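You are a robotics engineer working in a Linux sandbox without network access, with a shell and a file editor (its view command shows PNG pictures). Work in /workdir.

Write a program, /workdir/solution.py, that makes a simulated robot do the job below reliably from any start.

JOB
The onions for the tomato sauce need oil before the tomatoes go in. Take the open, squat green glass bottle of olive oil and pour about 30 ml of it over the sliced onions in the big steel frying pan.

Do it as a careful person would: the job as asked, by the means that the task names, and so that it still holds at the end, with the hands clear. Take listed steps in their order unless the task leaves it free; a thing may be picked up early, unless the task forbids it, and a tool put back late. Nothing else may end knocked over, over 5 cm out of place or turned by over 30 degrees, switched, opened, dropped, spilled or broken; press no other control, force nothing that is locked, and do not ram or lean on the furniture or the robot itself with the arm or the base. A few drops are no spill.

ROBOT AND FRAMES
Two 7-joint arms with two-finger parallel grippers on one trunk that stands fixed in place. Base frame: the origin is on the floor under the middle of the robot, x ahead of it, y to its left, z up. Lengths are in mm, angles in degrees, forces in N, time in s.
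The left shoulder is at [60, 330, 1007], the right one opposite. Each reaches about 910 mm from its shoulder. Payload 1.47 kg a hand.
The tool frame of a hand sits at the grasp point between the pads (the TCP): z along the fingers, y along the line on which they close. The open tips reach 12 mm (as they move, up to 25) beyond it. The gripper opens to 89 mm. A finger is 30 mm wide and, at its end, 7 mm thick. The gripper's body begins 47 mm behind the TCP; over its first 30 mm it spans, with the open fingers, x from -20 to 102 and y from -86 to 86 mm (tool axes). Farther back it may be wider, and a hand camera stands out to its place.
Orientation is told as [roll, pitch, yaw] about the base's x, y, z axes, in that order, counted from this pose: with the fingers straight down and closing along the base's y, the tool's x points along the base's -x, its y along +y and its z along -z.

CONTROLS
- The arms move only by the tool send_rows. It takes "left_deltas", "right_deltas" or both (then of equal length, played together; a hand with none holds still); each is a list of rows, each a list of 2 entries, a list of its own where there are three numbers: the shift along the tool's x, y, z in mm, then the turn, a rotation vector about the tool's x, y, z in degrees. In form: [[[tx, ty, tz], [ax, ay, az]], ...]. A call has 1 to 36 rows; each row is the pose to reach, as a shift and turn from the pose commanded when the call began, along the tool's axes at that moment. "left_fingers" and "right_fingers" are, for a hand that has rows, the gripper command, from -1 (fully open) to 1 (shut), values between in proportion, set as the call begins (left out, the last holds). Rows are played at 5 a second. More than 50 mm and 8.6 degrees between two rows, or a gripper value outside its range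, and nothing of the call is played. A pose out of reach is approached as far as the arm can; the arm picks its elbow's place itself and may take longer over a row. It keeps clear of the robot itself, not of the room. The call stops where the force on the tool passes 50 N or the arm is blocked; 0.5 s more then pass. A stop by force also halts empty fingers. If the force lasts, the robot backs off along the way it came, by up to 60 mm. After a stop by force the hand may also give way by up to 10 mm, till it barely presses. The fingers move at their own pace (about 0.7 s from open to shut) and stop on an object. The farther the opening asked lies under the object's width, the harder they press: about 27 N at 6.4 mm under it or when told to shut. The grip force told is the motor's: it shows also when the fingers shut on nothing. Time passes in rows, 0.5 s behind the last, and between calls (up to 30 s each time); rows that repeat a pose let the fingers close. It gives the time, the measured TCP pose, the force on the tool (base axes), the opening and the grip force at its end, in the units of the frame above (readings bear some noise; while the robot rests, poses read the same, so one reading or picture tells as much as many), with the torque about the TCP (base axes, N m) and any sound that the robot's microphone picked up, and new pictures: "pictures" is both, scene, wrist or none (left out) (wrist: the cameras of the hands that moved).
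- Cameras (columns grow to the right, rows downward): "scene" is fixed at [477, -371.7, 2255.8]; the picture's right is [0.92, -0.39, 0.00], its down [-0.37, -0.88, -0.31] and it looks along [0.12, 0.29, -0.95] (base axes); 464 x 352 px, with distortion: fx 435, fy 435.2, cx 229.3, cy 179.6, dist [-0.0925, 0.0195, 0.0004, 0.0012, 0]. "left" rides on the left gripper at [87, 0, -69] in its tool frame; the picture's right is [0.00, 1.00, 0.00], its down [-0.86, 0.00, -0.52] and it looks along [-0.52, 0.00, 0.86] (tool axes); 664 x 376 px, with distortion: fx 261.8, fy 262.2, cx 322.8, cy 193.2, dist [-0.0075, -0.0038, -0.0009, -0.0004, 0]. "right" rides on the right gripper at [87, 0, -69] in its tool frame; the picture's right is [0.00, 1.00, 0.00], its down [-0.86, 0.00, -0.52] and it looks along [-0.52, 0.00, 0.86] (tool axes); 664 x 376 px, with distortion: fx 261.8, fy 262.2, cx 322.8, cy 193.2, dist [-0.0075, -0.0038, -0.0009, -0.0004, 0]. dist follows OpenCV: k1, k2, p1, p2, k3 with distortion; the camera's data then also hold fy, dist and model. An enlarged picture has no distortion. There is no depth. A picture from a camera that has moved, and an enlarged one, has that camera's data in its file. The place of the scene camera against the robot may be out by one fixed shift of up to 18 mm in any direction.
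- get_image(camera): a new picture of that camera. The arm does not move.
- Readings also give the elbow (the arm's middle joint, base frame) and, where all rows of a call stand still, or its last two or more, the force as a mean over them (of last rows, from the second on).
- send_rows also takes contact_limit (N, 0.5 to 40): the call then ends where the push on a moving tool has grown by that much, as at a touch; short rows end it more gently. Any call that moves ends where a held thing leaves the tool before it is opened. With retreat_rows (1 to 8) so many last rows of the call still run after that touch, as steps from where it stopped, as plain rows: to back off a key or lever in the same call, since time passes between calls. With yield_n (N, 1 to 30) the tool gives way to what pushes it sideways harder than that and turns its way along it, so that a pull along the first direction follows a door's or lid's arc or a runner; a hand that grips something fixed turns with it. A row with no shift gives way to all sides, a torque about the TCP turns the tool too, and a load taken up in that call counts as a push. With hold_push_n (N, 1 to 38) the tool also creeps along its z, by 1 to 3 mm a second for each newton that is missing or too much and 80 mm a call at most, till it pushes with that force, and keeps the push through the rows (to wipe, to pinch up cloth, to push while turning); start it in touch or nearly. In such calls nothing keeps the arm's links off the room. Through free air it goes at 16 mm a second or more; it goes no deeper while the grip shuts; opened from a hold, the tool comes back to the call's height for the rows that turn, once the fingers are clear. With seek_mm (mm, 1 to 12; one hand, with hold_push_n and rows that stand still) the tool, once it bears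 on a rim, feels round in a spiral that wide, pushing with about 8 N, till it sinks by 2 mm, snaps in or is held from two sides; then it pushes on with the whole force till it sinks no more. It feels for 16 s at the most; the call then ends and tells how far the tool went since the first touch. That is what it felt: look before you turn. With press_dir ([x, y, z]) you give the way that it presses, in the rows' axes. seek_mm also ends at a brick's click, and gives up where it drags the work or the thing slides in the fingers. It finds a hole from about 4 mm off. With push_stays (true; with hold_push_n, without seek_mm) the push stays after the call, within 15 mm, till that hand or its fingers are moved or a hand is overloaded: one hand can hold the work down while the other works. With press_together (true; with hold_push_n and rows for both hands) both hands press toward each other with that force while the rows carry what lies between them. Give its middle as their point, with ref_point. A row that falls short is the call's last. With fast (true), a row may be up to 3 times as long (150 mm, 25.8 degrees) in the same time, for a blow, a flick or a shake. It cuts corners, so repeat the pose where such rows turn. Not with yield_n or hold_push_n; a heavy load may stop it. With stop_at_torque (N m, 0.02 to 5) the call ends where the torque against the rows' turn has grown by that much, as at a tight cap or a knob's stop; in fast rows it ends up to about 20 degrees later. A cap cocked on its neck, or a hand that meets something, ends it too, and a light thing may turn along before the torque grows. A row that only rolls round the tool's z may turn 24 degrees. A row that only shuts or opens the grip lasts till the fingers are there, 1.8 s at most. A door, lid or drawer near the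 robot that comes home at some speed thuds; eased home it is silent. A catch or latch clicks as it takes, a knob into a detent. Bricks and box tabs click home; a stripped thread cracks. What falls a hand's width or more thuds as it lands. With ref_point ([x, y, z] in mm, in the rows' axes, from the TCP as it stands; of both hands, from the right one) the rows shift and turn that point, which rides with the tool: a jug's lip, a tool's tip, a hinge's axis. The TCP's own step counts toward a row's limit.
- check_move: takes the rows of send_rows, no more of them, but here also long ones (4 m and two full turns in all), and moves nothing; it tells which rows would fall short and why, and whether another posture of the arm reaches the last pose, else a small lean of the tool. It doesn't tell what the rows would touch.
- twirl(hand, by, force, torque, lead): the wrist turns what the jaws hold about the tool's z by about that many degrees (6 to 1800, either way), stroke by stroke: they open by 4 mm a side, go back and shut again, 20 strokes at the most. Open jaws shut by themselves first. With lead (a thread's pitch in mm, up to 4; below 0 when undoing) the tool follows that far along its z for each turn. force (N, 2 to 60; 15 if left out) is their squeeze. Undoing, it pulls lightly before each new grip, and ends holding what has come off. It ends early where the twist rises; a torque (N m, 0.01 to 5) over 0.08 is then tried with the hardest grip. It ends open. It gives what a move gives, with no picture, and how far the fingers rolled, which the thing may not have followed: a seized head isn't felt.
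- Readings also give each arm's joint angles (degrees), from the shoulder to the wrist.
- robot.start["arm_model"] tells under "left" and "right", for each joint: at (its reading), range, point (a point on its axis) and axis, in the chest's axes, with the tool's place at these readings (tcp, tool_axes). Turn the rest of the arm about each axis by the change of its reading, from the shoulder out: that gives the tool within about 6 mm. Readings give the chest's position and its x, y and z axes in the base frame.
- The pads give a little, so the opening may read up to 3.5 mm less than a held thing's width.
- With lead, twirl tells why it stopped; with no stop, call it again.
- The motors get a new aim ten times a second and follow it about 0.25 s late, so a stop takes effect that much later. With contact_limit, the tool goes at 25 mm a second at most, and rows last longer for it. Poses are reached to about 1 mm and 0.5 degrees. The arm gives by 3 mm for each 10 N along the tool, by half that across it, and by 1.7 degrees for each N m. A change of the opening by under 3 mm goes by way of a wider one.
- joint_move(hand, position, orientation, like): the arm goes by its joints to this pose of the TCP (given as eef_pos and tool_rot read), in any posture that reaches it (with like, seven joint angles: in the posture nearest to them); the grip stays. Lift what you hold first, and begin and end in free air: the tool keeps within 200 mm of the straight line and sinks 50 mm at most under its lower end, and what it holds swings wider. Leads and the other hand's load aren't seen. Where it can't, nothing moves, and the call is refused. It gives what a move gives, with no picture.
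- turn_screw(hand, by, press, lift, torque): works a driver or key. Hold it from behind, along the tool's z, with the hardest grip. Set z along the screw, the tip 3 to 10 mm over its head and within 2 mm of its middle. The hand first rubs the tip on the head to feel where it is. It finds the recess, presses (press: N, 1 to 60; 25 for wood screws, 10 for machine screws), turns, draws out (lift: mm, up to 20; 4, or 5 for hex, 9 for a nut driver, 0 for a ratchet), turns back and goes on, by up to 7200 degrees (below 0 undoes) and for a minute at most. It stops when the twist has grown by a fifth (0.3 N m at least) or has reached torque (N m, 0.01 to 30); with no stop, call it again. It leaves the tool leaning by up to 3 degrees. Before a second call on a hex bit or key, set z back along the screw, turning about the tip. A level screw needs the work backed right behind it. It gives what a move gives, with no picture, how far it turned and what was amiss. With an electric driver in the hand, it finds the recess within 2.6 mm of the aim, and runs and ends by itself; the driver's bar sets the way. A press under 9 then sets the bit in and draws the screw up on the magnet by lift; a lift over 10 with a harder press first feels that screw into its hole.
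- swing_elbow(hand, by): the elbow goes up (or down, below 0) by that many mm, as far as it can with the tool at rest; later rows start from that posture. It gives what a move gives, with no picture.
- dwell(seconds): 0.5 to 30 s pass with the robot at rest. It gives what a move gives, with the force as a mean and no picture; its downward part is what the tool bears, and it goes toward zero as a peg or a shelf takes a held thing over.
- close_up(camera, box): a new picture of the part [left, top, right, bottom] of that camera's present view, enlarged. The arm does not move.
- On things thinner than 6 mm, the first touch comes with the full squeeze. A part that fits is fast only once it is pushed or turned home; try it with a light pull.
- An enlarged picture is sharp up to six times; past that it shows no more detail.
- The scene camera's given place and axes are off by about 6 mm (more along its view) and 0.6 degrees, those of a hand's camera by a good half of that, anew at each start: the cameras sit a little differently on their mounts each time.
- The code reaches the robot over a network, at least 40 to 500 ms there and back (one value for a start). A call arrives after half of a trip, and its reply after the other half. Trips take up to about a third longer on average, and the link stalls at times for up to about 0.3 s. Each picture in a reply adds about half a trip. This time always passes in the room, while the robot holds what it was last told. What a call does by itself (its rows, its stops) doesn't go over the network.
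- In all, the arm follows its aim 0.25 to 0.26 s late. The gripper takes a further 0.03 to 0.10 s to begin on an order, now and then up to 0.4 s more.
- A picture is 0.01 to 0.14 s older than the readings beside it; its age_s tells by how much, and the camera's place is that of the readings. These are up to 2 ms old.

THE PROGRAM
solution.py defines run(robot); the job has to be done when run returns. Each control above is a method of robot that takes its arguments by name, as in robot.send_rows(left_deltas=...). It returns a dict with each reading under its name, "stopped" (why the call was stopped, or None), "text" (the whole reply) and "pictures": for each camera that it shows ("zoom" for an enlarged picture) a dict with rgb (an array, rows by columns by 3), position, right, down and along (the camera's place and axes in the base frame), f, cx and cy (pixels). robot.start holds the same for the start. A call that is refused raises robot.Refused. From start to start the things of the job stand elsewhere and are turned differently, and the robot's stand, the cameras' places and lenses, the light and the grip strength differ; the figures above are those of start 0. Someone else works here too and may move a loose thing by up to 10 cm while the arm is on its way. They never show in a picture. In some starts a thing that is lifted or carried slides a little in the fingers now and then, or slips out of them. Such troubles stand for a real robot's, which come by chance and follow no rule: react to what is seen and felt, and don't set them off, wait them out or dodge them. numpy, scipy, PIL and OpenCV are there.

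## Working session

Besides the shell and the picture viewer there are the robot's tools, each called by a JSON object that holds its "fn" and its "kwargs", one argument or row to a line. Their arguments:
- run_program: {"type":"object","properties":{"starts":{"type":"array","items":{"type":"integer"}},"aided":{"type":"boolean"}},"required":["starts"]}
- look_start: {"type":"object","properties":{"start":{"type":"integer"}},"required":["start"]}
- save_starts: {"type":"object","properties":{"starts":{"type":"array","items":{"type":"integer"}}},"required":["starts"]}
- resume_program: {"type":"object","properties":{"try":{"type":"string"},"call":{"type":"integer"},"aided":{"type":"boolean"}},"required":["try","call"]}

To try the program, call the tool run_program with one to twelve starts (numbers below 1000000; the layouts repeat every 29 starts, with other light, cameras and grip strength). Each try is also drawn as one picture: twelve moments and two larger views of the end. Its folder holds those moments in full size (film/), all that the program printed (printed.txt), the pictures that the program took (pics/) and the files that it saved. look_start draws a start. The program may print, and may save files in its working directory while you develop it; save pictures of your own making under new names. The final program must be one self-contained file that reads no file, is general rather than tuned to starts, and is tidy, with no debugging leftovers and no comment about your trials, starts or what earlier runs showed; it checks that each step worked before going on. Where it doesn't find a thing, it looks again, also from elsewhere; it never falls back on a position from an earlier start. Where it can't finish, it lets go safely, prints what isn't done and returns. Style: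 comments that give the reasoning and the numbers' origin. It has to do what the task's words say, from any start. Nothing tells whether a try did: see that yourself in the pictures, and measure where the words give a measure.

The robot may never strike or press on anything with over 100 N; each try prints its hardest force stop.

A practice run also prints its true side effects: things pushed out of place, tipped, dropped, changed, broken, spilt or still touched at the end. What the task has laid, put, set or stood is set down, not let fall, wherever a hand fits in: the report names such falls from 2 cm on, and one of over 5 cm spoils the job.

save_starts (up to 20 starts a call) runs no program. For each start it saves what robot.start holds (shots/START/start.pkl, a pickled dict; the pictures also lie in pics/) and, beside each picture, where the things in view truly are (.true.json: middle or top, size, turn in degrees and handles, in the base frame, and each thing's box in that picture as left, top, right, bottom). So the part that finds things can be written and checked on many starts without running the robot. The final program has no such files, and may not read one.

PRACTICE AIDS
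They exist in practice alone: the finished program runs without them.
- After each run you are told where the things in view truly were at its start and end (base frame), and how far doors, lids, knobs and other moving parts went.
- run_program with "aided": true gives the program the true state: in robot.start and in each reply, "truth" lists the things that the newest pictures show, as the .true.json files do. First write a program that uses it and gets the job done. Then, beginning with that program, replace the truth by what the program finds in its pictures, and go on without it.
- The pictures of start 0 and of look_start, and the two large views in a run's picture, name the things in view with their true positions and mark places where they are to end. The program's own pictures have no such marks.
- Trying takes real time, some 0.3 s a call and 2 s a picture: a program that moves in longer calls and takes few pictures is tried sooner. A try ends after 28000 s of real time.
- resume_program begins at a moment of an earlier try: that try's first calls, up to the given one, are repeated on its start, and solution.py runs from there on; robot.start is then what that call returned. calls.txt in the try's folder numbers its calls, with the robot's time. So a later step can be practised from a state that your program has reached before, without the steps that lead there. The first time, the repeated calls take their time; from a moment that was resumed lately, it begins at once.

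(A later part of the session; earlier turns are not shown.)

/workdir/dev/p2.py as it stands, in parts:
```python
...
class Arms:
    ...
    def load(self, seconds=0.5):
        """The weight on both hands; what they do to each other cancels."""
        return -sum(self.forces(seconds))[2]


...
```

```bash
cd /workdir/dev; ls; cat build.py; cat pc.py; wc -l p1.py p2.py
```

```text
build.py
cam.py
data.py
dbg.py
e1.py
e2.py
e3.py
fake.py
k2.py
k3.py
k4.py
k5.py
kin.py
level.py
lg
lib.py
log.txt
m.png
m0.png
m1.png
m2.png
mont.py
p1.py
p2.py
pc.py
steps.py
t1.py
t2.py
t3.py
t4.py
v.py
vis.py
import sys
s=open('/workdir/dev/p1.py').read().replace('#CONSTANTS\n',open('/workdir/dev/pc.py').read())+open('/workdir/dev/p2.py').read()
for n in sys.argv[1:]: s+=open(f'/workdir/dev/{n}.py').read()
open('/workdir/solution.py','w').write(s)

# The hold. At GRIP_HEIGHT the fingers' lower edge just meets the bottle's shoulder.
GRIP_HEIGHT = 156
NECK_WIDTHS = (31, 38)  # the neck is 35 thick, and the pads give by up to 3.5
LIFT = 200              # the left hand then passes over things as high as the neck
SUPPORT = 16            # push on the base: three times the 5 N that it bears when level

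# The pour. The bottle's figures are measured; its shape sets them.
DOSE = 30                    # ml
OIL_WEIGHT = 0.91 * 9.81e-3  # N for each ml of olive oil
ONSET_TILT = 83              # the oil reaches the lip at this tilt ...
ONSET_WEIGHT = 8.5           # ... when the bottle weighs this much
ML_PER_DEGREE = 22           # of further tilt
WEIGHING = 5                 # s
WEIGHING_NOISE = 0.07        # N: 0.5 N a reading, 100 readings, two hands
WEIGHINGS = 18               # bring that noise down to 2 ml
  248 p1.py
  421 p2.py
  669 total
```

```bash
cd /workdir/dev; cat p2.py
```

```text
# -------------------------------------------------------------------- moving

class Failure(Exception):
    """A step that didn't work."""


class Arms:
    """Both arms, with the poses that they were last told."""

    def __init__(self, robot):
        self.robot = robot
        self.reply = robot.start
        self.pose = {}
        self.read_poses(*HANDS)

    def read_poses(self, *hands):
        """Count further moves from where the hands really are."""
        self.pose.update({hand: measured_pose(self.reply, hand) for hand in hands})

    def play(self, paths, **options):
        """Follow a list of poses for each hand; False if that was stopped."""
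        # Two more rows at the goal let the lagging arm arrive.
        count = max(map(len, paths.values())) + 2
        paths = {hand: path + path[-1:] * (count - len(path)) for hand, path in paths.items()}
        for part in np.array_split(range(count), np.ceil(count / MAX_ROWS)):
            rows = {hand + "_deltas": [as_row(inv(self.pose[hand]) @ path[i]) for i in part]
                    for hand, path in paths.items()}
            self.reply = self.robot.send_rows(**rows, **options)
            if self.reply["stopped"]:
                self.read_poses(*paths)
                return False
            self.pose.update({hand: path[part[-1]] for hand, path in paths.items()})
        return True

    def try_move(self, hand, goal, mm=30, **options):
        return self.play({hand: glide(self.pose[hand], goal, mm)}, **options)

    def move(self, hand, goal, mm=30, **options):
        """Move through free air, and make sure that the hand has arrived."""
        if not self.try_move(hand, goal, mm, **options):
            raise Failure(f"the {hand} arm {self.reply['stopped']}")
        if norm(self.reply[hand + "_eef_pos"] - goal[:3, 3]) > 20:
            raise Failure(f"the {hand} hand can't reach {goal[:3, 3].round()}")

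    def lost_touch(self):
        """Whether the last call was stopped by a thing leaving a hand, not by force."""
        return "left the tool" in (self.reply["stopped"] or "")

    def fingers(self, hand, command):
        self.play({hand: [self.pose[hand]] * 4}, **{hand + "_fingers": command})

    def forces(self, seconds=0.5):
        """The mean forces on the right and the left hand."""
        self.reply = self.robot.dwell(seconds=seconds)
        return [np.array(self.reply.get(hand + "_mean force", self.reply[hand + "_contact_force"]))
                for hand in HANDS]

    def load(self, seconds=0.5):
        """The weight on both hands; what they do to each other cancels."""
        return -sum(self.forces(seconds))[2]


def steady_mean(loads):
    """The mean of weighings, without those that a jolt has spoilt."""
    loads = np.sort(loads)
    return loads[abs(loads - loads[len(loads) // 2]) < 4 * WEIGHING_NOISE].mean()


# ------------------------------------------------------------------- the job

# The hands in the bottle's frame, which sits in the neck at the grip's height,
# z along the bottle. The right leans down by 20 to keep its wrist over the things
# around. The left lies under the base (15 is half a finger's width), turned toward
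# its own shoulder. It leans up by what it sags under load. Its body, 47 behind the
# TCP, clears the bottle's radius of 55, and its tips reach past the middle.
NECK_HOLD = pointing(0, 20) @ shift(-6 * Z)
BASE_HOLD = shift(-(GRIP_HEIGHT + 15) * Z) @ pointing(-35, -1.5) @ shift(-12 * Z)
BASE_BELOW = shift(-20 * Z) @ BASE_HOLD  # room for a bottle that has slid down
BASE_BEHIND = BASE_BELOW @ shift(-90 * Z)
BASE_ASIDE = BASE_BELOW @ shift([0, -110, -110])  # clear of the open right hand

OPEN, HALF_OPEN, SHUT = -1, 0, 1


class Job:
    def __init__(self, robot):
        self.robot = robot
        self.arms = Arms(robot)
        chest = np.array(robot.start["chest position"])
        self.shoulder = {"right": chest + [60, -330, 0], "left": chest + [60, 330, 0]}
        self.left_rest = shift(self.shoulder["left"] + [520, -200, 215]) @ pointing(0, 0)
        self.mount_error = {"scene": np.zeros(3)}
        self.pan = None        # the middle of its rim
        self.onions = None     # the way from there to where the oil should land
        self.home = None       # the bottle's frame where it stood
        self.raised = None     # and where the left hand joins and leaves it
        self.base_hold = None  # the left hand in that frame, while it supports the base
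        self.tilt = 0
        self.poured = 0.0

    # Finding the things.

    def look(self, camera):
        picture = self.robot.get_image(camera=camera)["pictures"][camera]
        if camera not in self.mount_error:
            reply = self.arms.reply
            self.mount_error[camera] = find_mount_error(picture, measured_pose(reply, camera),
                                                        reply[camera + "_width"])
        return View(picture, self.mount_error[camera])

    def survey(self, hand, headings):
        """Views of the worktop from high up, one heading after the other."""
        for heading in headings:
            self.arms.move(hand, shift(self.shoulder[hand]) @ turn(Z, heading)
                           @ shift([400, 0, 335]) @ pointing(0, 28))
            yield self.look(hand)

    def locate_pan(self):
        rim_heights = np.arange(850, 1200, 10)  # those of a pan on any kitchen hob
        for view in self.survey("left", (-15, 10, -35, 35)):
            self.pan = find_pan(view, rim_heights, view.origin + 450 * view.axes[2], 450)
            if self.pan is not None:
                self.onions = find_onions(view, self.pan)
                return
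        raise Failure("no pan with onions is to be seen")

    def locate_bottle(self):
        for view in self.survey("right", (5, -20, 25)):
            foot = find_bottle(view)
            if foot is not None:
                return foot
        raise Failure("no upright oil bottle is to be seen")

    # Getting the arms ready.

    def unwind_wrists(self):
        """Roll the last joints to the middle of their range, in rows under 24 degrees."""
        paths = {}
        for hand, sign in (("right", -1), ("left", 1)):
            roll = sign * self.arms.reply[hand + "_joint angles"][6]
            paths[hand] = [self.arms.pose[hand] @ turn(Z, roll * k / 8) for k in range(1, 9)]
        if not self.arms.play(paths):
            raise Failure("the wrists are blocked")

    def ready_left_arm(self):
        """Level the left hand out to the side, where its elbow can be swung up.

        Levelled straight ahead, wrist and elbow would hang down among the things.
        """
        shoulder = self.shoulder["left"]
        self.arms.move("left", shift(shoulder + [420, 0, 295]) @ pointing(50, 30),
                       left_fingers=HALF_OPEN)
        self.arms.move("left", shift(shoulder + [500, 0, 255]) @ pointing(45, 0))
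        self.robot.swing_elbow(hand="left", by=150)
        self.arms.move("left", self.left_rest)
        if self.arms.reply["left_elbow"][2] < self.left_rest[2, 3]:
            raise Failure("the left elbow stays too low")

    # Taking the bottle.

    def heading(self, place):
        """The direction of a place from the right shoulder."""
        x, y, _ = place - self.shoulder["right"]
        return np.degrees(np.arctan2(y, x))

    def standing(self, foot):
        return shift(foot + GRIP_HEIGHT * Z) @ turn(Z, self.heading(foot))

    def holds_neck(self):
        return NECK_WIDTHS[0] < self.arms.reply["right_width"] < NECK_WIDTHS[1]

    def grip_neck(self, foot):
        """Close in look by look, and grip; the bottle's frame, or None.

        The fingers stay higher than the bottle until the last look, so that
        they don't hit it if someone has moved it.
        """
        arms = self.arms
        arms.move("right", self.standing(foot) @ shift([-135, 0, 70]) @ NECK_HOLD)
        foot = find_bottle(self.look("right"))
        if foot is None:
            return None
        arms.move("right", self.standing(foot) @ shift([-22, 0, 58]) @ NECK_HOLD)
        arms.read_poses("right")
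        seen = fit_bottle(self.look("right"), foot)
        if seen is None or norm(seen - foot) > 20:  # the two looks should agree
            return None
        if arms.try_move("right", self.standing(seen) @ NECK_HOLD, contact_limit=4):
            arms.fingers("right", SHUT)
            if self.holds_neck():
                return self.standing(seen)
        self.let_go()
        return None

    def let_go(self):
        self.arms.fingers("right", OPEN)
        self.arms.move("right", shift(65 * Z) @ self.arms.pose["right"] @ shift(-20 * Z))

    def lift(self, frame):
        """Raise the bottle and bring the left fingers under it; False if it slips out."""
        arms = self.arms
        lifted = shift(LIFT * Z) @ frame
        # The left arm is all but straight at 880 from its shoulder.
        away = (frame[:3, 3] - self.shoulder["left"]) * [1, 1, 0]
        self.raised = shift(away * min(0, 880 / norm(away) - 1)) @ lifted
        arms.move("left", self.raised @ BASE_ASIDE)
        for hand, goal in (("right", lifted @ NECK_HOLD), ("right", self.raised @ NECK_HOLD),
                           ("left", self.raised @ BASE_BEHIND), ("left", self.raised @ BASE_BELOW)):
            arrived = arms.try_move(hand, goal, 16)
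            if not self.holds_neck():
                return False
            if not arrived:
                raise Failure(f"the {hand} arm {arms.reply['stopped']}")
        return True

    def pick_up(self):
        for _ in range(6):
            frame = self.grip_neck(self.locate_bottle())
            if frame is None:
                continue
            if self.home is None:
                self.home = frame
            if self.lift(frame):
                return
            print("The bottle slipped out; looking for it again.")
            self.arms.move("left", self.raised @ BASE_ASIDE)
            self.let_go()
        raise Failure("the bottle could not be picked up")

    # Holding it with two hands.

    def support_base(self):
        """Feel for the base with the left hand, and clamp the bottle between the hands."""
        arms = self.arms
        self.base_hold = BASE_HOLD
        if arms.try_move("left", shift(12 * Z) @ self.raised @ BASE_HOLD, 2, contact_limit=3):
            raise Failure("the left hand doesn't meet the bottle's base")
        found = NECK_HOLD @ inv(measured_pose(arms.reply, "right")) @ arms.pose["left"]
        # If the bottle has slid down, its mouth would pour onto the fingers.
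        if BASE_HOLD[2, 3] - found[2, 3] > 4:
            self.regrip()
        self.base_hold = shift(8 * Z) @ BASE_HOLD
        self.carry(self.raised)
        if not self.tighten():
            raise Failure("the bottle doesn't sit firmly between the hands")

    def regrip(self):
        """Stand the bottle on the left fingers and raise its neck into a new grip."""
        self.arms.fingers("right", HALF_OPEN)
        # The left arm sags by 3 under the bottle.
        self.arms.try_move("left", shift(3 * Z) @ self.raised @ BASE_HOLD, 2)
        self.arms.fingers("right", SHUT)

    def bottle_frame(self):
        return self.arms.pose["right"] @ inv(NECK_HOLD)

    def carry(self, goal):
        """Move the bottle's frame with both hands as one."""
        for _ in range(6):
            frames = glide(self.bottle_frame(), goal, 15, 2)
            arrived = self.arms.play({"right": [frame @ NECK_HOLD for frame in frames],
                                      "left": [frame @ self.base_hold for frame in frames]})
            if not self.holds_neck():
                raise Failure("the bottle has slipped out of the hands")
            if arrived:
                return
            # With the neck still held, a lost touch at the base does no harm.
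            if not self.arms.lost_touch():
                break
        raise Failure(f"the arms {self.arms.reply['stopped']}")

    def tighten(self):
        """Keep up the push on the base, which holds it by friction; False if that fails."""
        frame = self.bottle_frame()
        for _ in range(10):
            _, on_left = self.arms.forces()
            missing = SUPPORT + on_left @ frame[:3, 2]
            if abs(missing) < 3:
                return True
            # Together the arms give by 1 to 2 mm for each newton; past 45 they
            # can't be pushing on the base any more.
            pushed = shift(np.clip(missing, -5, 5) * Z) @ self.base_hold
            if pushed[2, 3] - BASE_HOLD[2, 3] > 45:
                break
            self.base_hold = pushed
            self.carry(frame)
        return False

    # Pouring.

    def over_pan(self, tilt):
        """The bottle's frame with its mouth over the onions."""
        spot = self.pan + self.onions
        # The base and the left hand, 215 down the bottle and 50 across it, stay
        # 40 over the rim.
        height = 40 + 215 * np.cos(np.radians(tilt)) + 50 * np.sin(np.radians(tilt))
        # The base swings to the left. The oil falls 30 to the right: the lip is 15
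        # beyond the grip, and the push on the base bends the arm by as much. An
        # axis 8 degrees off the right hand's keeps that arm's wrist up.
        return (shift(spot + height * Z) @ turn(Z, self.heading(spot) + 8) @ shift(30 * Y)
                @ turn(X, tilt) @ turn(Z, -8))

    def bring_to_pan(self):
        """Carry the bottle over, and make sure that the pan is still under it."""
        for _ in range(3):
            self.carry(self.over_pan(0))
            sightings = (find_pan(self.look(camera), [self.pan[2]], self.pan, 150)
                         for camera in ("right", "scene"))
            pan = next((pan for pan in sightings if pan is not None), None)
            if pan is None:
                break
            if norm(pan - self.pan) < 35:  # within the scene camera's error
                return
            self.pan = pan
        raise Failure("the pan is not to be seen under the bottle")

    def tilt_to(self, goal):
        """Tilt in stages, since the arms give differently at each angle."""
        rising = goal > self.tilt
        stages = int(np.ceil(abs(goal - self.tilt) / 22))
        for tilt in np.linspace(self.tilt, goal, stages + 1)[1:]:
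            self.tilt = tilt
            self.carry(self.over_pan(tilt))
            if not self.tighten() and rising:
                raise Failure("the bottle doesn't sit firmly between the hands")

    def weigh_poured(self, full):
        """The oil that has left, weighed no longer than it takes to see that it's too little."""
        loads = []
        for count in range(1, WEIGHINGS + 1):
            loads.append(self.arms.load(WEIGHING))
            poured = (full - steady_mean(loads)) / OIL_WEIGHT
            doubt = 3 * WEIGHING_NOISE / OIL_WEIGHT / np.sqrt(count)
            if -doubt < poured < DOSE - doubt:
                break
        return poured

    def pour(self):
        """Tilt step by step until the bottle is lighter by the dose.

        Oil runs only until its level is down to the lip, so each step lets out
        a bounded amount (13 ml for 0.6 degrees), and there is time to weigh it.
        """
        extra_oil = max(0, self.arms.load(WEIGHING) - ONSET_WEIGHT) / OIL_WEIGHT
        # Start 6 degrees short, twice what the bottle may lean in the hands.
        self.tilt_to(ONSET_TILT - extra_oil / ML_PER_DEGREE - 6)
        full = steady_mean([self.arms.load(WEIGHING) for _ in range(WEIGHINGS)])
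        while DOSE - self.poured > 3:
            if self.tilt > 100:
                raise Failure("too little oil comes out")
            # Aim a little short: more can be poured, but nothing taken back.
            self.tilt_to(self.tilt + min(0.6, 0.8 * (DOSE - self.poured) / ML_PER_DEGREE))
            self.poured = self.weigh_poured(full)

    # Putting the bottle back.

    def withdraw_support(self):
        """Hand the weight back to the right hand, and see that it holds before leaving."""
        arms = self.arms
        for _ in range(4):
            arrived = arms.try_move("left", self.raised @ BASE_BELOW, 3)
            if not self.holds_neck():
                self.regrip()
            elif arrived:
                self.base_hold = None
                arms.move("left", self.raised @ BASE_BEHIND)
                return
        raise Failure("the right hand can't take the bottle over")

    def set_down(self):
        """Lower the bottle onto its place until that bears it."""
        arms = self.arms
        for height in (LIFT, 20):
            arrived = arms.try_move("right", shift(height * Z) @ self.home @ NECK_HOLD, 16)
            if not self.holds_neck():
                print("The bottle slipped out over its place.")
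                return
            if not arrived:
                raise Failure("the bottle's place is blocked")
        arms.try_move("right", shift(-15 * Z) @ self.home @ NECK_HOLD, 2, contact_limit=6)
        for _ in range(6):
            if arms.load() < 2:
                return
            arms.try_move("right", shift(-1.5 * Z) @ arms.pose["right"])
        raise Failure("the bottle finds nothing to stand on")

    def put_back(self):
        """Stand the bottle where it stood and clear the hands, however far the job got."""
        if self.home is None:
            return
        if self.base_hold is not None and self.holds_neck():
            self.tilt_to(0)
            self.carry(self.raised)
            self.withdraw_support()
        self.arms.move("left", self.raised @ BASE_ASIDE)
        if self.holds_neck():
            self.set_down()
        self.let_go()
        self.arms.move("left", self.left_rest)
        if norm(self.locate_bottle()[:2] - self.home[:2, 3]) > 50:
            raise Failure("the bottle is not back in its place")


def run(robot):
    job = Job(robot)
    try:
        job.unwind_wrists()
        job.locate_pan()
        job.ready_left_arm()
        job.pick_up()
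        job.support_base()
        job.bring_to_pan()
        job.pour()
    except (Failure, robot.Refused) as problem:
        print(f"The pouring isn't done: {problem}.")
    try:
        job.put_back()
    except (Failure, robot.Refused) as problem:
        print(f"The bottle isn't put back: {problem}.")
    print(f"Poured about {max(job.poured, 0):.0f} ml of oil.")
```

```bash
cd /workdir/dev; cat p1.py; cat e3.py
```

```text
"""Pour about 30 ml of olive oil over the onions in the frying pan.

The bottle is wider than the jaws, so only its short neck can be gripped, and
it weighs 0.85 kg. It is therefore handled with two hands: the right holds the
neck and the left supports the base. The oil is measured by the weight that the
two hands lose. Lengths are in mm, angles in degrees, forces in N.
"""
import cv2
import numpy as np
from numpy.linalg import inv, norm
from scipy.ndimage import map_coordinates
from scipy.optimize import least_squares
from scipy.spatial.transform import Rotation

X, Y, Z = np.eye(3)
HANDS = ("right", "left")
MAX_ROWS = 36  # of one call

# The things' sizes, measured in pictures. Outlines are (height, radius).
BOTTLE_BODY = np.array([[55, 54], [72, 54], [85, 51], [100, 44], [115, 35], [130, 25], [140, 18]])
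BOTTLE_NECK = np.array([[153, 17.5], [159, 17.5], [164, 17.5], [169, 17.5]])
GLASS = 3
PAN_RADIUS = 191
PAN_DEPTH = 70
CELL = 4  # of the grid on which the pan is sought
#CONSTANTS


# ------------------------------------------------------------------ geometry

def shift(vector):
    """A pure translation. All poses are 4 x 4 matrices."""
    pose = np.eye(4)
    pose[:3, 3] = vector
    return pose


def turn(axis, degrees):
    pose = np.eye(4)
    pose[:3, :3] = Rotation.from_rotvec(axis * degrees, degrees=True).as_matrix()
    return pose


def pointing(heading, down):
    """Fingers toward a heading and so far below level, the camera on top."""
    return turn(Z, heading) @ turn(Y, 90 + down) @ turn(Z, 180)


def measured_pose(reply, hand):
    roll, pitch, yaw = reply[hand + "_tool_rot"]
    return (shift(reply[hand + "_eef_pos"])
            @ turn(Z, yaw) @ turn(Y, pitch) @ turn(X, roll) @ turn(Y, 180))


def as_row(pose):
    """A relative pose as a shift and a rotation vector."""
    return [pose[:3, 3].tolist(),
            Rotation.from_matrix(pose[:3, :3]).as_rotvec(degrees=True).tolist()]


def glide(start, goal, mm=30, degrees=5.5):
    """Poses on a straight way that eases in and out, so that oil doesn't slosh.

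    mm and degrees are the mean step. The longest step is 1.5 times that, which
    keeps the defaults under a row's limit of 50 mm and 8.6 degrees.
    """
    move, spin = np.array(as_row(inv(start) @ goal))
    count = int(max(norm(move) / mm, norm(spin) / degrees)) + 1
    parts = np.arange(1, count + 1) / count
    return [start @ shift(move * s) @ turn(spin, s) for s in parts ** 2 * (3 - 2 * parts)]


# -------------------------------------------------------------------- seeing

def ramp(value, zero, one):
    return np.clip((value - zero) / (one - zero), 0, 1)


def sample(image, pixels):
    return map_coordinates(image, [pixels[..., 1], pixels[..., 0]], order=1)


class View:
    """An undistorted picture with its camera."""

    def __init__(self, picture, mount_error=(0, 0, 0)):
        self.lens = np.array([[picture["f"], 0, picture["cx"]],
                              [0, picture.get("fy", picture["f"]), picture["cy"]],
                              [0, 0, 1]])
        self.axes = np.array([picture["right"], picture["down"], picture["along"]], float)
        self.origin = picture["position"] + np.array(mount_error) @ self.axes
        rgb = np.asarray(picture["rgb"], np.float32)
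        rows, columns = rgb.shape[:2]
        maps = cv2.initUndistortRectifyMap(self.lens, np.array(picture.get("dist", [0] * 5), float),
                                           None, self.lens, (columns, rows), cv2.CV_32FC1)
        self.rgb = cv2.remap(rgb, *maps, cv2.INTER_LINEAR, borderMode=cv2.BORDER_REPLICATE)
        v, u = np.mgrid[:rows, :columns]
        self.rays = np.dstack([u, v, np.ones_like(u)]) @ inv(self.lens).T @ self.axes

        # Log ratios less their median don't depend on exposure or colour cast.
        r, g, b = np.log(cv2.GaussianBlur(self.rgb, (0, 0), 0.7) + 4).transpose(2, 0, 1)
        green, yellow, light = (c - np.median(c) for c in (g - r, g - b, b))
        # The bottle's body passes little blue (yellow near 0.6), its ribbed
        # neck is pale green (green near 0.25), and steel is light and grey.
        self.body = ramp(yellow, 0.2, 0.5) * ramp(green, -0.25, -0.15) * ramp(green, 0.5, 0.4)
        self.neck = (ramp(green, 0.06, 0.19) * ramp(yellow, -0.15, -0.05)
                     * ramp(light, -1.3, -0.8) * ramp(self.rgb[..., 0], 252, 242))
        self.steel = ramp(light, 0.1, 0.7) * ramp(green, -0.12, -0.04)
        # Onion slices show as thin lines that are darker than the steel around.
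        lines = cv2.morphologyEx(light, cv2.MORPH_BLACKHAT, np.ones((7, 7)))
        self.onion = self.steel * ramp(lines, 0.05, 0.15)

    def pixels(self, points):
        seen = (points - self.origin) @ self.axes.T @ self.lens.T
        return seen[..., :2] / np.maximum(seen[..., 2:], 1e-6)


def find_mount_error(picture, tool, width):
    """How far a hand camera sits from its given place, along its own axes.

    The error is some millimetres, as much as the grip on the neck can spare.
    It is found by laying the fingertips' known edges on their dark outline.
    """
    view = View(picture)
    red = cv2.GaussianBlur(np.log(view.rgb[..., 0] + 20), (0, 0), 1)
    y = width / 2
    # Fingers are 30 wide, 7 thick and end 12 beyond the TCP; the pad is bevelled.
    edges = [((-14, y, -18), (-14, y, 10)), ((-12, y, 12), (12, y, 12)),
             ((15, y + 2, 12), (15, y + 6, 12)), ((15, y + 7, 11), (15, y + 7, -3))]
    best = np.zeros(3)
    for span, step in ((14, 1), (1, 0.2)):
        ticks = np.arange(-span, span + step / 2, step)
        errors = best + np.stack(np.meshgrid(ticks, ticks, 1.5 * ticks), -1).reshape(-1, 3)
        contrast = 0
        for side in (1, -1):
            for ends in edges:
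                points = tool[:3, 3] + np.linspace(*ends, 10) * [1, side, 1] @ tool[:3, :3].T
                pixels = view.pixels(points - (errors @ view.axes)[:, None])
                along = pixels[:, -1:] - pixels[:, :1]
                out = side * along[..., ::-1] * [1, -1] / norm(along, axis=2)[..., None]
                contrast = contrast + (sample(red, pixels + out) - sample(red, pixels - out)).sum(1)
        best = errors[contrast.argmax()]
    return best


def gaps(view, rays, foot, outline):
    """By how much each ray (columns) misses each disc of an outline (rows)."""
    slopes = rays[:, :2] / np.minimum(rays[:, 2:], -1e-3)
    drops = foot[2] + outline[:, 0] - view.origin[2]
    hits = view.origin[:2] - foot[:2] + slopes * drops[:, None, None]
    return norm(hits, axis=2) - outline[:, 1:]


def fit_bottle(view, foot):
    """Refine a guess at the middle of the bottle's base; None if it isn't there."""
    rays = view.rays.reshape(-1, 3)

    def cover(place, chosen, outline, blur):
        gap = gaps(view, rays[chosen], place, outline)
        inside = 0.5 - 0.5 * np.tanh(gap.min(0) / blur)
        if outline is BOTTLE_NECK:  # rays down the bore meet no neck glass
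            inside *= 0.5 + 0.5 * np.tanh((gap.max(0) + GLASS) / blur)
        return inside

    def misfit(place, parts, blur):
        return np.concatenate([(cover(place, chosen, outline, blur) - seen) / len(seen) ** 0.5
                               for chosen, outline, seen in parts])

    for blur in (6, 4, 1.5):
        margin = 4 * blur + 2
        to_neck = gaps(view, rays, foot, BOTTLE_NECK).min(0)
        to_body = gaps(view, rays, foot, BOTTLE_BODY).min(0)
        # Leave out where the neck's gold ring or the label (up to 50) hides the body.
        over_label = gaps(view, rays, foot, np.array([[40, 0], [64, 0]])).argmin(0) == 1
        body = np.flatnonzero((to_body < margin) & (to_neck > 8) & over_label)[::5]
        neck = np.flatnonzero(to_neck < margin)
        parts = [(body, BOTTLE_BODY, view.body.ravel()[body]),
                 (neck, BOTTLE_NECK, view.neck.ravel()[neck])]
        if min(seen.sum() for _, _, seen in parts) < 20:
            return None
        foot = least_squares(misfit, foot, args=(parts, blur), ftol=1e-5,
                             bounds=(foot - 60, foot + 60)).x
    likeness = [np.corrcoef(cover(foot, chosen, outline, blur), seen)[0, 1]
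                for chosen, outline, seen in parts]
    return foot if all(value > 0.65 for value in likeness) else None


def find_bottle(view):
    """The middle of the upright bottle's base, or None."""
    mask = cv2.GaussianBlur(view.body, (0, 0), 2) > 0.5
    room = cv2.distanceTransform(np.pad(mask, 1).astype(np.uint8), cv2.DIST_L2, 5)[1:-1, 1:-1]
    for _ in range(3):
        # The body looks like a ball of radius 50, 80 above the base. The
        # largest disc that fits into its colour gives direction and range.
        row, column = np.unravel_index(room.argmax(), room.shape)
        radius = room[row, column]
        if radius < 8:
            break
        middle = view.origin + view.rays[row, column] * view.lens[0, 0] * 50 / radius
        foot = fit_bottle(view, middle - 80 * Z)
        if foot is not None:
            return foot
        v, u = np.indices(room.shape)
        room[np.hypot(v - row, u - column) < 2 * radius] = 0
    return None


def level_grid(middle, reach):
    ticks = np.arange(-reach, reach + 1, CELL)
    return middle + np.stack(np.meshgrid(ticks, ticks, [0]), -1)[:, :, 0]


def ring_mean(grid, inner, outer):
    """The mean over a ring about each cell of a level grid."""
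    ticks = np.arange(-(outer // CELL), outer // CELL + 1) * CELL
    radius = np.hypot(*np.meshgrid(ticks, ticks))
    ring = (radius >= inner) & (radius <= outer)
    return cv2.filter2D(grid, -1, ring / ring.sum(), borderType=cv2.BORDER_CONSTANT)


def find_pan(view, heights, around, reach):
    """The middle of the pan's rim, within reach of a point; or None.

    The pan is a light disc of known size with a darker surround. The slices in
    it, which draw lines on 3 % or more of it, tell it from a plain bowl. A rim
    in full view scores about 0.55, so 0.22 asks for two fifths of one.
    """
    best, best_score = None, 0.22
    for height in heights:
        places = level_grid(np.r_[around[:2], height], reach + PAN_RADIUS)
        pixels = view.pixels(places)
        steel, onion = sample(view.steel, pixels), sample(view.onion, pixels)
        score = (ring_mean(steel, PAN_RADIUS - 12, PAN_RADIUS)
                 - ring_mean(steel, PAN_RADIUS, PAN_RADIUS + 12))
        score *= ramp(ring_mean(onion, 0, 120), 0.005, 0.02)
        if score.max() > best_score:
            best, best_score = places.reshape(-1, 3)[score.argmax()], score.max()
    return best


def find_onions(view, pan):
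    """The way from the pan's middle to the thickest onions within 40 mm of it."""
    floor = pan - PAN_DEPTH * Z
    places = level_grid(floor, PAN_RADIUS)
    density = ring_mean(sample(view.onion, view.pixels(places)), 0, 50)
    density[norm(places - floor, axis=2) > 40] = -1
    return places.reshape(-1, 3)[density.argmax()] - floor


def run(robot):
    import pickle
    arms=Arms(robot);pan=np.array([617,203,991.]);rec=[]
    P=level_grid(pan,150);inside=norm(P-pan,axis=2)<140
    def tilt(d,deg=1):
        F=arms.pose['right']@inv(NECK_HOLD);ax=np.cross(Z,F[:3,2]);ax/=norm(ax);c=F[:3,3]
        M=[shift(c)@m@shift(-c) for m in glide(np.eye(4),turn(ax,d),15,deg)]
        arms.play({h:[m@arms.pose[h] for m in M] for h in HANDS})
    def see(a):
        p=robot.get_image(camera='right')['pictures']['right'];v=View(p)
        y=np.log((v.rgb[...,1]+4)/(v.rgb[...,2]+4));g=np.log((v.rgb[...,1]+4)/(v.rgb[...,0]+4))
        m=(sample(y+g,v.pixels(P))>.28)&inside
        m=cv2.morphologyEx(m.astype(np.uint8),cv2.MORPH_OPEN,np.ones((4,4)))
        rec.append((arms.reply['time'],a,p,m.sum()*.16));return m.sum()*.16
    tilt(5);a=82;arms.load(3);base=see(a)
    while a<86.5:
        tilt(.2);a+=.2;see(a);arms.load(1.5)
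        if see(a)>base+4:break
    for k in range(4):
        for s in (.5,.5,.5,.5,1,1,2,2,4,4,8):arms.load(s);see(a)
        print(round(a,1),round(rec[-1][3]),round((8.47-np.mean([arms.load(30) for _ in range(2)]))/OIL_WEIGHT,1));see(a);robot.get_image(camera='scene')
        if k<3:tilt(.3);a+=.3;see(a)
    pickle.dump(rec,open('rec.pkl','wb'))
```

{"fn": "resume_program", "kwargs": {
  "try": "013_start5",
  "call": 42
}}

```text
start 5: the program ran to its end; ended at 608 s after 169 calls; force stops 0; side effects: oil bottle tipped; picture: runs/014_start5/film.png
truly, at the start (base frame, mm): olive oil bottle middle [668.0, -268.0, 1065.0], turned 175.0 degrees; frying pan middle [710.0, 261.0, 1033.0], turned 32.0 degrees; onion slice middle [474.0, 185.0, 1002.0], turned -130.0 degrees; onion slice middle [491.0, 136.0, 997.0], turned -128.0 degrees; onion slice middle [504.0, 131.0, 999.0], turned 179.0 degrees; onion slice middle [479.0, 226.0, 997.0], turned -158.0 degrees; onion slice middle [496.0, 195.0, 993.0], turned 61.0 degrees; onion slice middle [517.0, 126.0, 993.0], turned 134.0 degrees; peeled tomato middle [449.0, -74.0, 1051.0]; onion slice middle [553.0, 121.0, 997.0], turned -85.0 degrees; onion slice middle [550.0, 99.0, 993.0], turned 128.0 degrees; onion slice middle [558.0, 179.0, 993.0], turned 11.0 degrees; onion slice middle [544.0, 249.0, 993.0], turned 137.0 degrees; peeled tomato middle [501.0, -66.0, 1038.0]; onion slice middle [583.0, 169.0, 996.0], turned -41.0 degrees; onion slice middle [545.0, 292.0, 993.0], turned -42.0 degrees
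truly, at the end (base frame, mm): olive oil bottle middle [539.0, 221.0, 1182.0], turned -132.0 degrees; frying pan middle [710.0, 261.0, 1033.0], turned 32.0 degrees; onion slice middle [479.0, 226.0, 997.0], turned -159.0 degrees; onion slice middle [582.0, 168.0, 993.0], turned -37.0 degrees; onion slice middle [558.0, 179.0, 993.0], turned 11.0 degrees; onion slice middle [553.0, 121.0, 997.0], turned -85.0 degrees; onion slice middle [606.0, 222.0, 993.0], turned 163.0 degrees; onion slice middle [607.0, 128.0, 993.0], turned -7.0 degrees; onion slice middle [474.0, 185.0, 1002.0], turned -130.0 degrees; onion slice middle [496.0, 195.0, 993.0], turned 61.0 degrees; onion slice middle [545.0, 292.0, 993.0], turned -42.0 degrees; onion slice middle [544.0, 249.0, 993.0], turned 137.0 degrees; onion slice middle [589.0, 79.0, 999.0], turned -24.0 degrees; onion slice middle [550.0, 99.0, 993.0], turned 128.0 degrees; onion slice middle [517.0, 126.0, 993.0], turned 134.0 degrees; onion slice middle [502.0, 130.0, 999.0], turned 177.0 degrees
84.8 15 34.7
85.1 16 29.7
85.4 31 42.0
85.7 33 38.1
```

```bash
cd /workdir/runs/014_start5; ls; python -c "
import pickle,numpy as np,cv2
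from PIL import Image
rec=pickle.load(open('rec.pkl','rb'))
for i,(t,a,p,ar) in enumerate(rec): print(i,round(t,1),round(a,1),round(ar,1),end=' | ')
print()
idx=[i for i,r in enumerate(rec) if r[3]>0]
i0=idx[0] if idx else 0
sel=[i0-2,i0-1,i0,i0+1,i0+3,i0+8,i0+14,i0+22,i0+28,i0+30,i0+36,len(rec)-1]
ims=[]
for i in sel:
    im=np.ascontiguousarray(rec[i][2]['rgb']).astype(np.uint8).copy()
    cv2.putText(im,f'{i} t{rec[i][0]:.0f} a{rec[i][1]:.1f}',(5,20),0,.7,(255,0,0),2);ims.append(im)
Image.fromarray(np.vstack([np.hstack(ims[k:k+3]) for k in range(0,12,3)])).save('/workdir/dev/m.png')
"
```

```text
calls.txt
film
film.png
pics
printed.txt
rec.pkl
solution.py
0 113.8 82 0.0 | 1 116.0 82.2 0.0 | 2 119.0 82.2 0.0 | 3 121.1 82.4 0.0 | 4 124.2 82.4 0.0 | 5 126.3 82.6 0.0 | 6 129.3 82.6 0.0 | 7 131.4 82.8 0.0 | 8 134.5 82.8 0.0 | 9 136.6 83.0 0.0 | 10 139.7 83.0 0.0 | 11 141.9 83.2 0.0 | 12 144.9 83.2 0.0 | 13 147.1 83.4 0.0 | 14 150.2 83.4 0.0 | 15 152.3 83.6 0.0 | 16 155.3 83.6 0.0 | 17 157.5 83.8 0.0 | 18 160.5 83.8 0.0 | 19 162.6 84.0 0.0 | 20 165.6 84.0 0.0 | 21 167.7 84.2 0.0 | 22 170.7 84.2 0.0 | 23 172.9 84.4 0.0 | 24 175.9 84.4 0.0 | 25 178.0 84.6 0.0 | 26 181.0 84.6 3.2 | 27 183.2 84.8 5.6 | 28 186.3 84.8 8.2 | 29 188.3 84.8 9.8 | 30 190.3 84.8 10.4 | 31 192.3 84.8 11.5 | 32 194.4 84.8 13.1 | 33 196.9 84.8 14.1 | 34 199.4 84.8 14.7 | 35 203.0 84.8 15.0 | 36 206.4 84.8 15.0 | 37 211.9 84.8 15.0 | 38 217.4 84.8 14.7 | 39 226.9 84.8 14.7 | 40 289.3 84.8 14.7 | 41 291.9 85.1 14.9 | 42 293.9 85.1 15.7 | 43 295.9 85.1 15.7 | 44 297.9 85.1 15.7 | 45 300.0 85.1 15.8 | 46 302.5 85.1 15.7 | 47 305.1 85.1 15.7 | 48 308.5 85.1 15.8 | 49 312.1 85.1 15.7 | 50 317.6 85.1 15.5 | 51 323.2 85.1 16.5 | 52 332.8 85.1 15.5 | 53 395.2 85.1 15.5 | 54 397.8 85.4 15.8 | 55 399.8 85.4 16.8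 | 56 401.7 85.4 18.7 | 57 403.7 85.4 18.2 | 58 405.6 85.4 28.5 | 59 408.2 85.4 30.1 | 60 410.8 85.4 31.0 | 61 414.3 85.4 30.2 | 62 417.9 85.4 30.2 | 63 423.4 85.4 30.4 | 64 428.9 85.4 31.7 | 65 438.3 85.4 31.0 | 66 500.8 85.4 31.7 | 67 503.5 85.7 30.7 | 68 505.5 85.7 33.1 | 69 507.5 85.7 32.6 | 70 509.5 85.7 33.3 | 71 511.5 85.7 32.6 | 72 514.1 85.7 32.6 | 73 516.7 85.7 32.5 | 74 520.3 85.7 32.5 | 75 523.8 85.7 32.8 | 76 529.3 85.7 32.6 | 77 534.8 85.7 32.8 | 78 544.3 85.7 32.6 | 79 606.7 85.7 32.5 | 
```

View /workdir/dev/m.png

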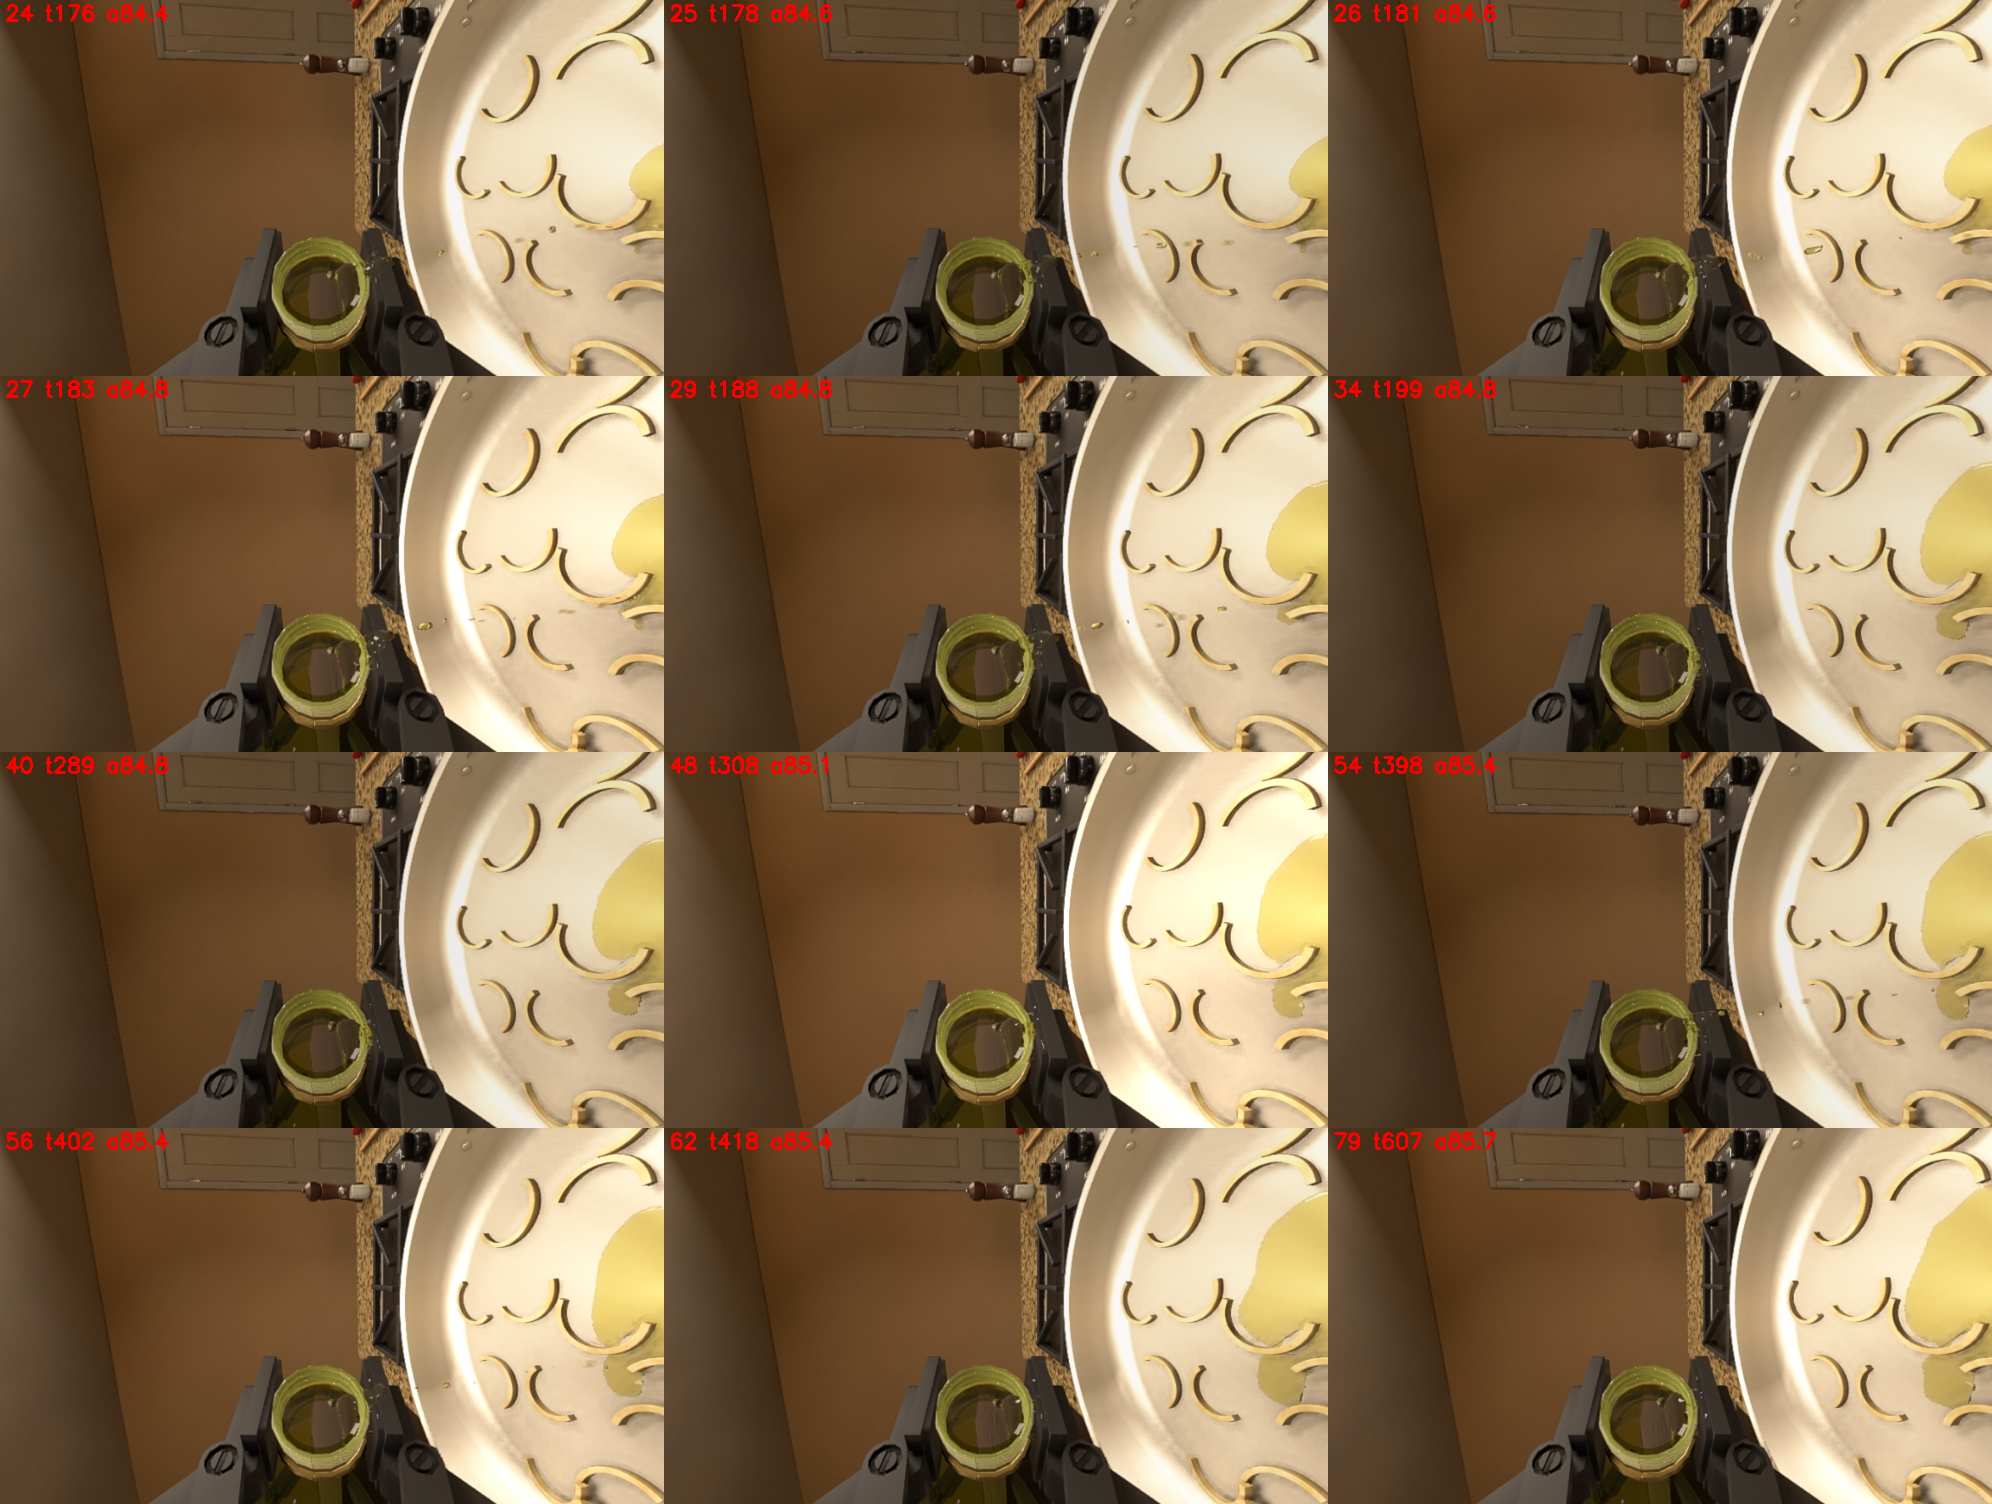

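```bash
cd /workdir/runs/014_start5; python -c "
import pickle,numpy as np,cv2
from PIL import Image
rec=pickle.load(open('rec.pkl','rb'))
sel=[0,6,10,12,14,16,18,19,20,21,22,23,24,25,26,27,28,30,32,33]
ims=[]
for i in sel:
    im=np.ascontiguousarray(rec[i][2]['rgb'][80:,250:]).astype(np.uint8).copy()
    cv2.putText(im,f'{i} t{rec[i][0]:.0f} a{rec[i][1]:.1f}',(5,20),0,.7,(255,0,0),2);ims.append(im)
Image.fromarray(np.vstack([np.hstack(ims[k:k+4]) for k in range(0,20,4)])).save('/workdir/dev/m.png')
"; ls pics | grep scene
```

```text
157_scene.json
157_scene.png
189_scene.json
189_scene.png
220_scene.json
220_scene.png
251_scene.json
251_scene.png
```

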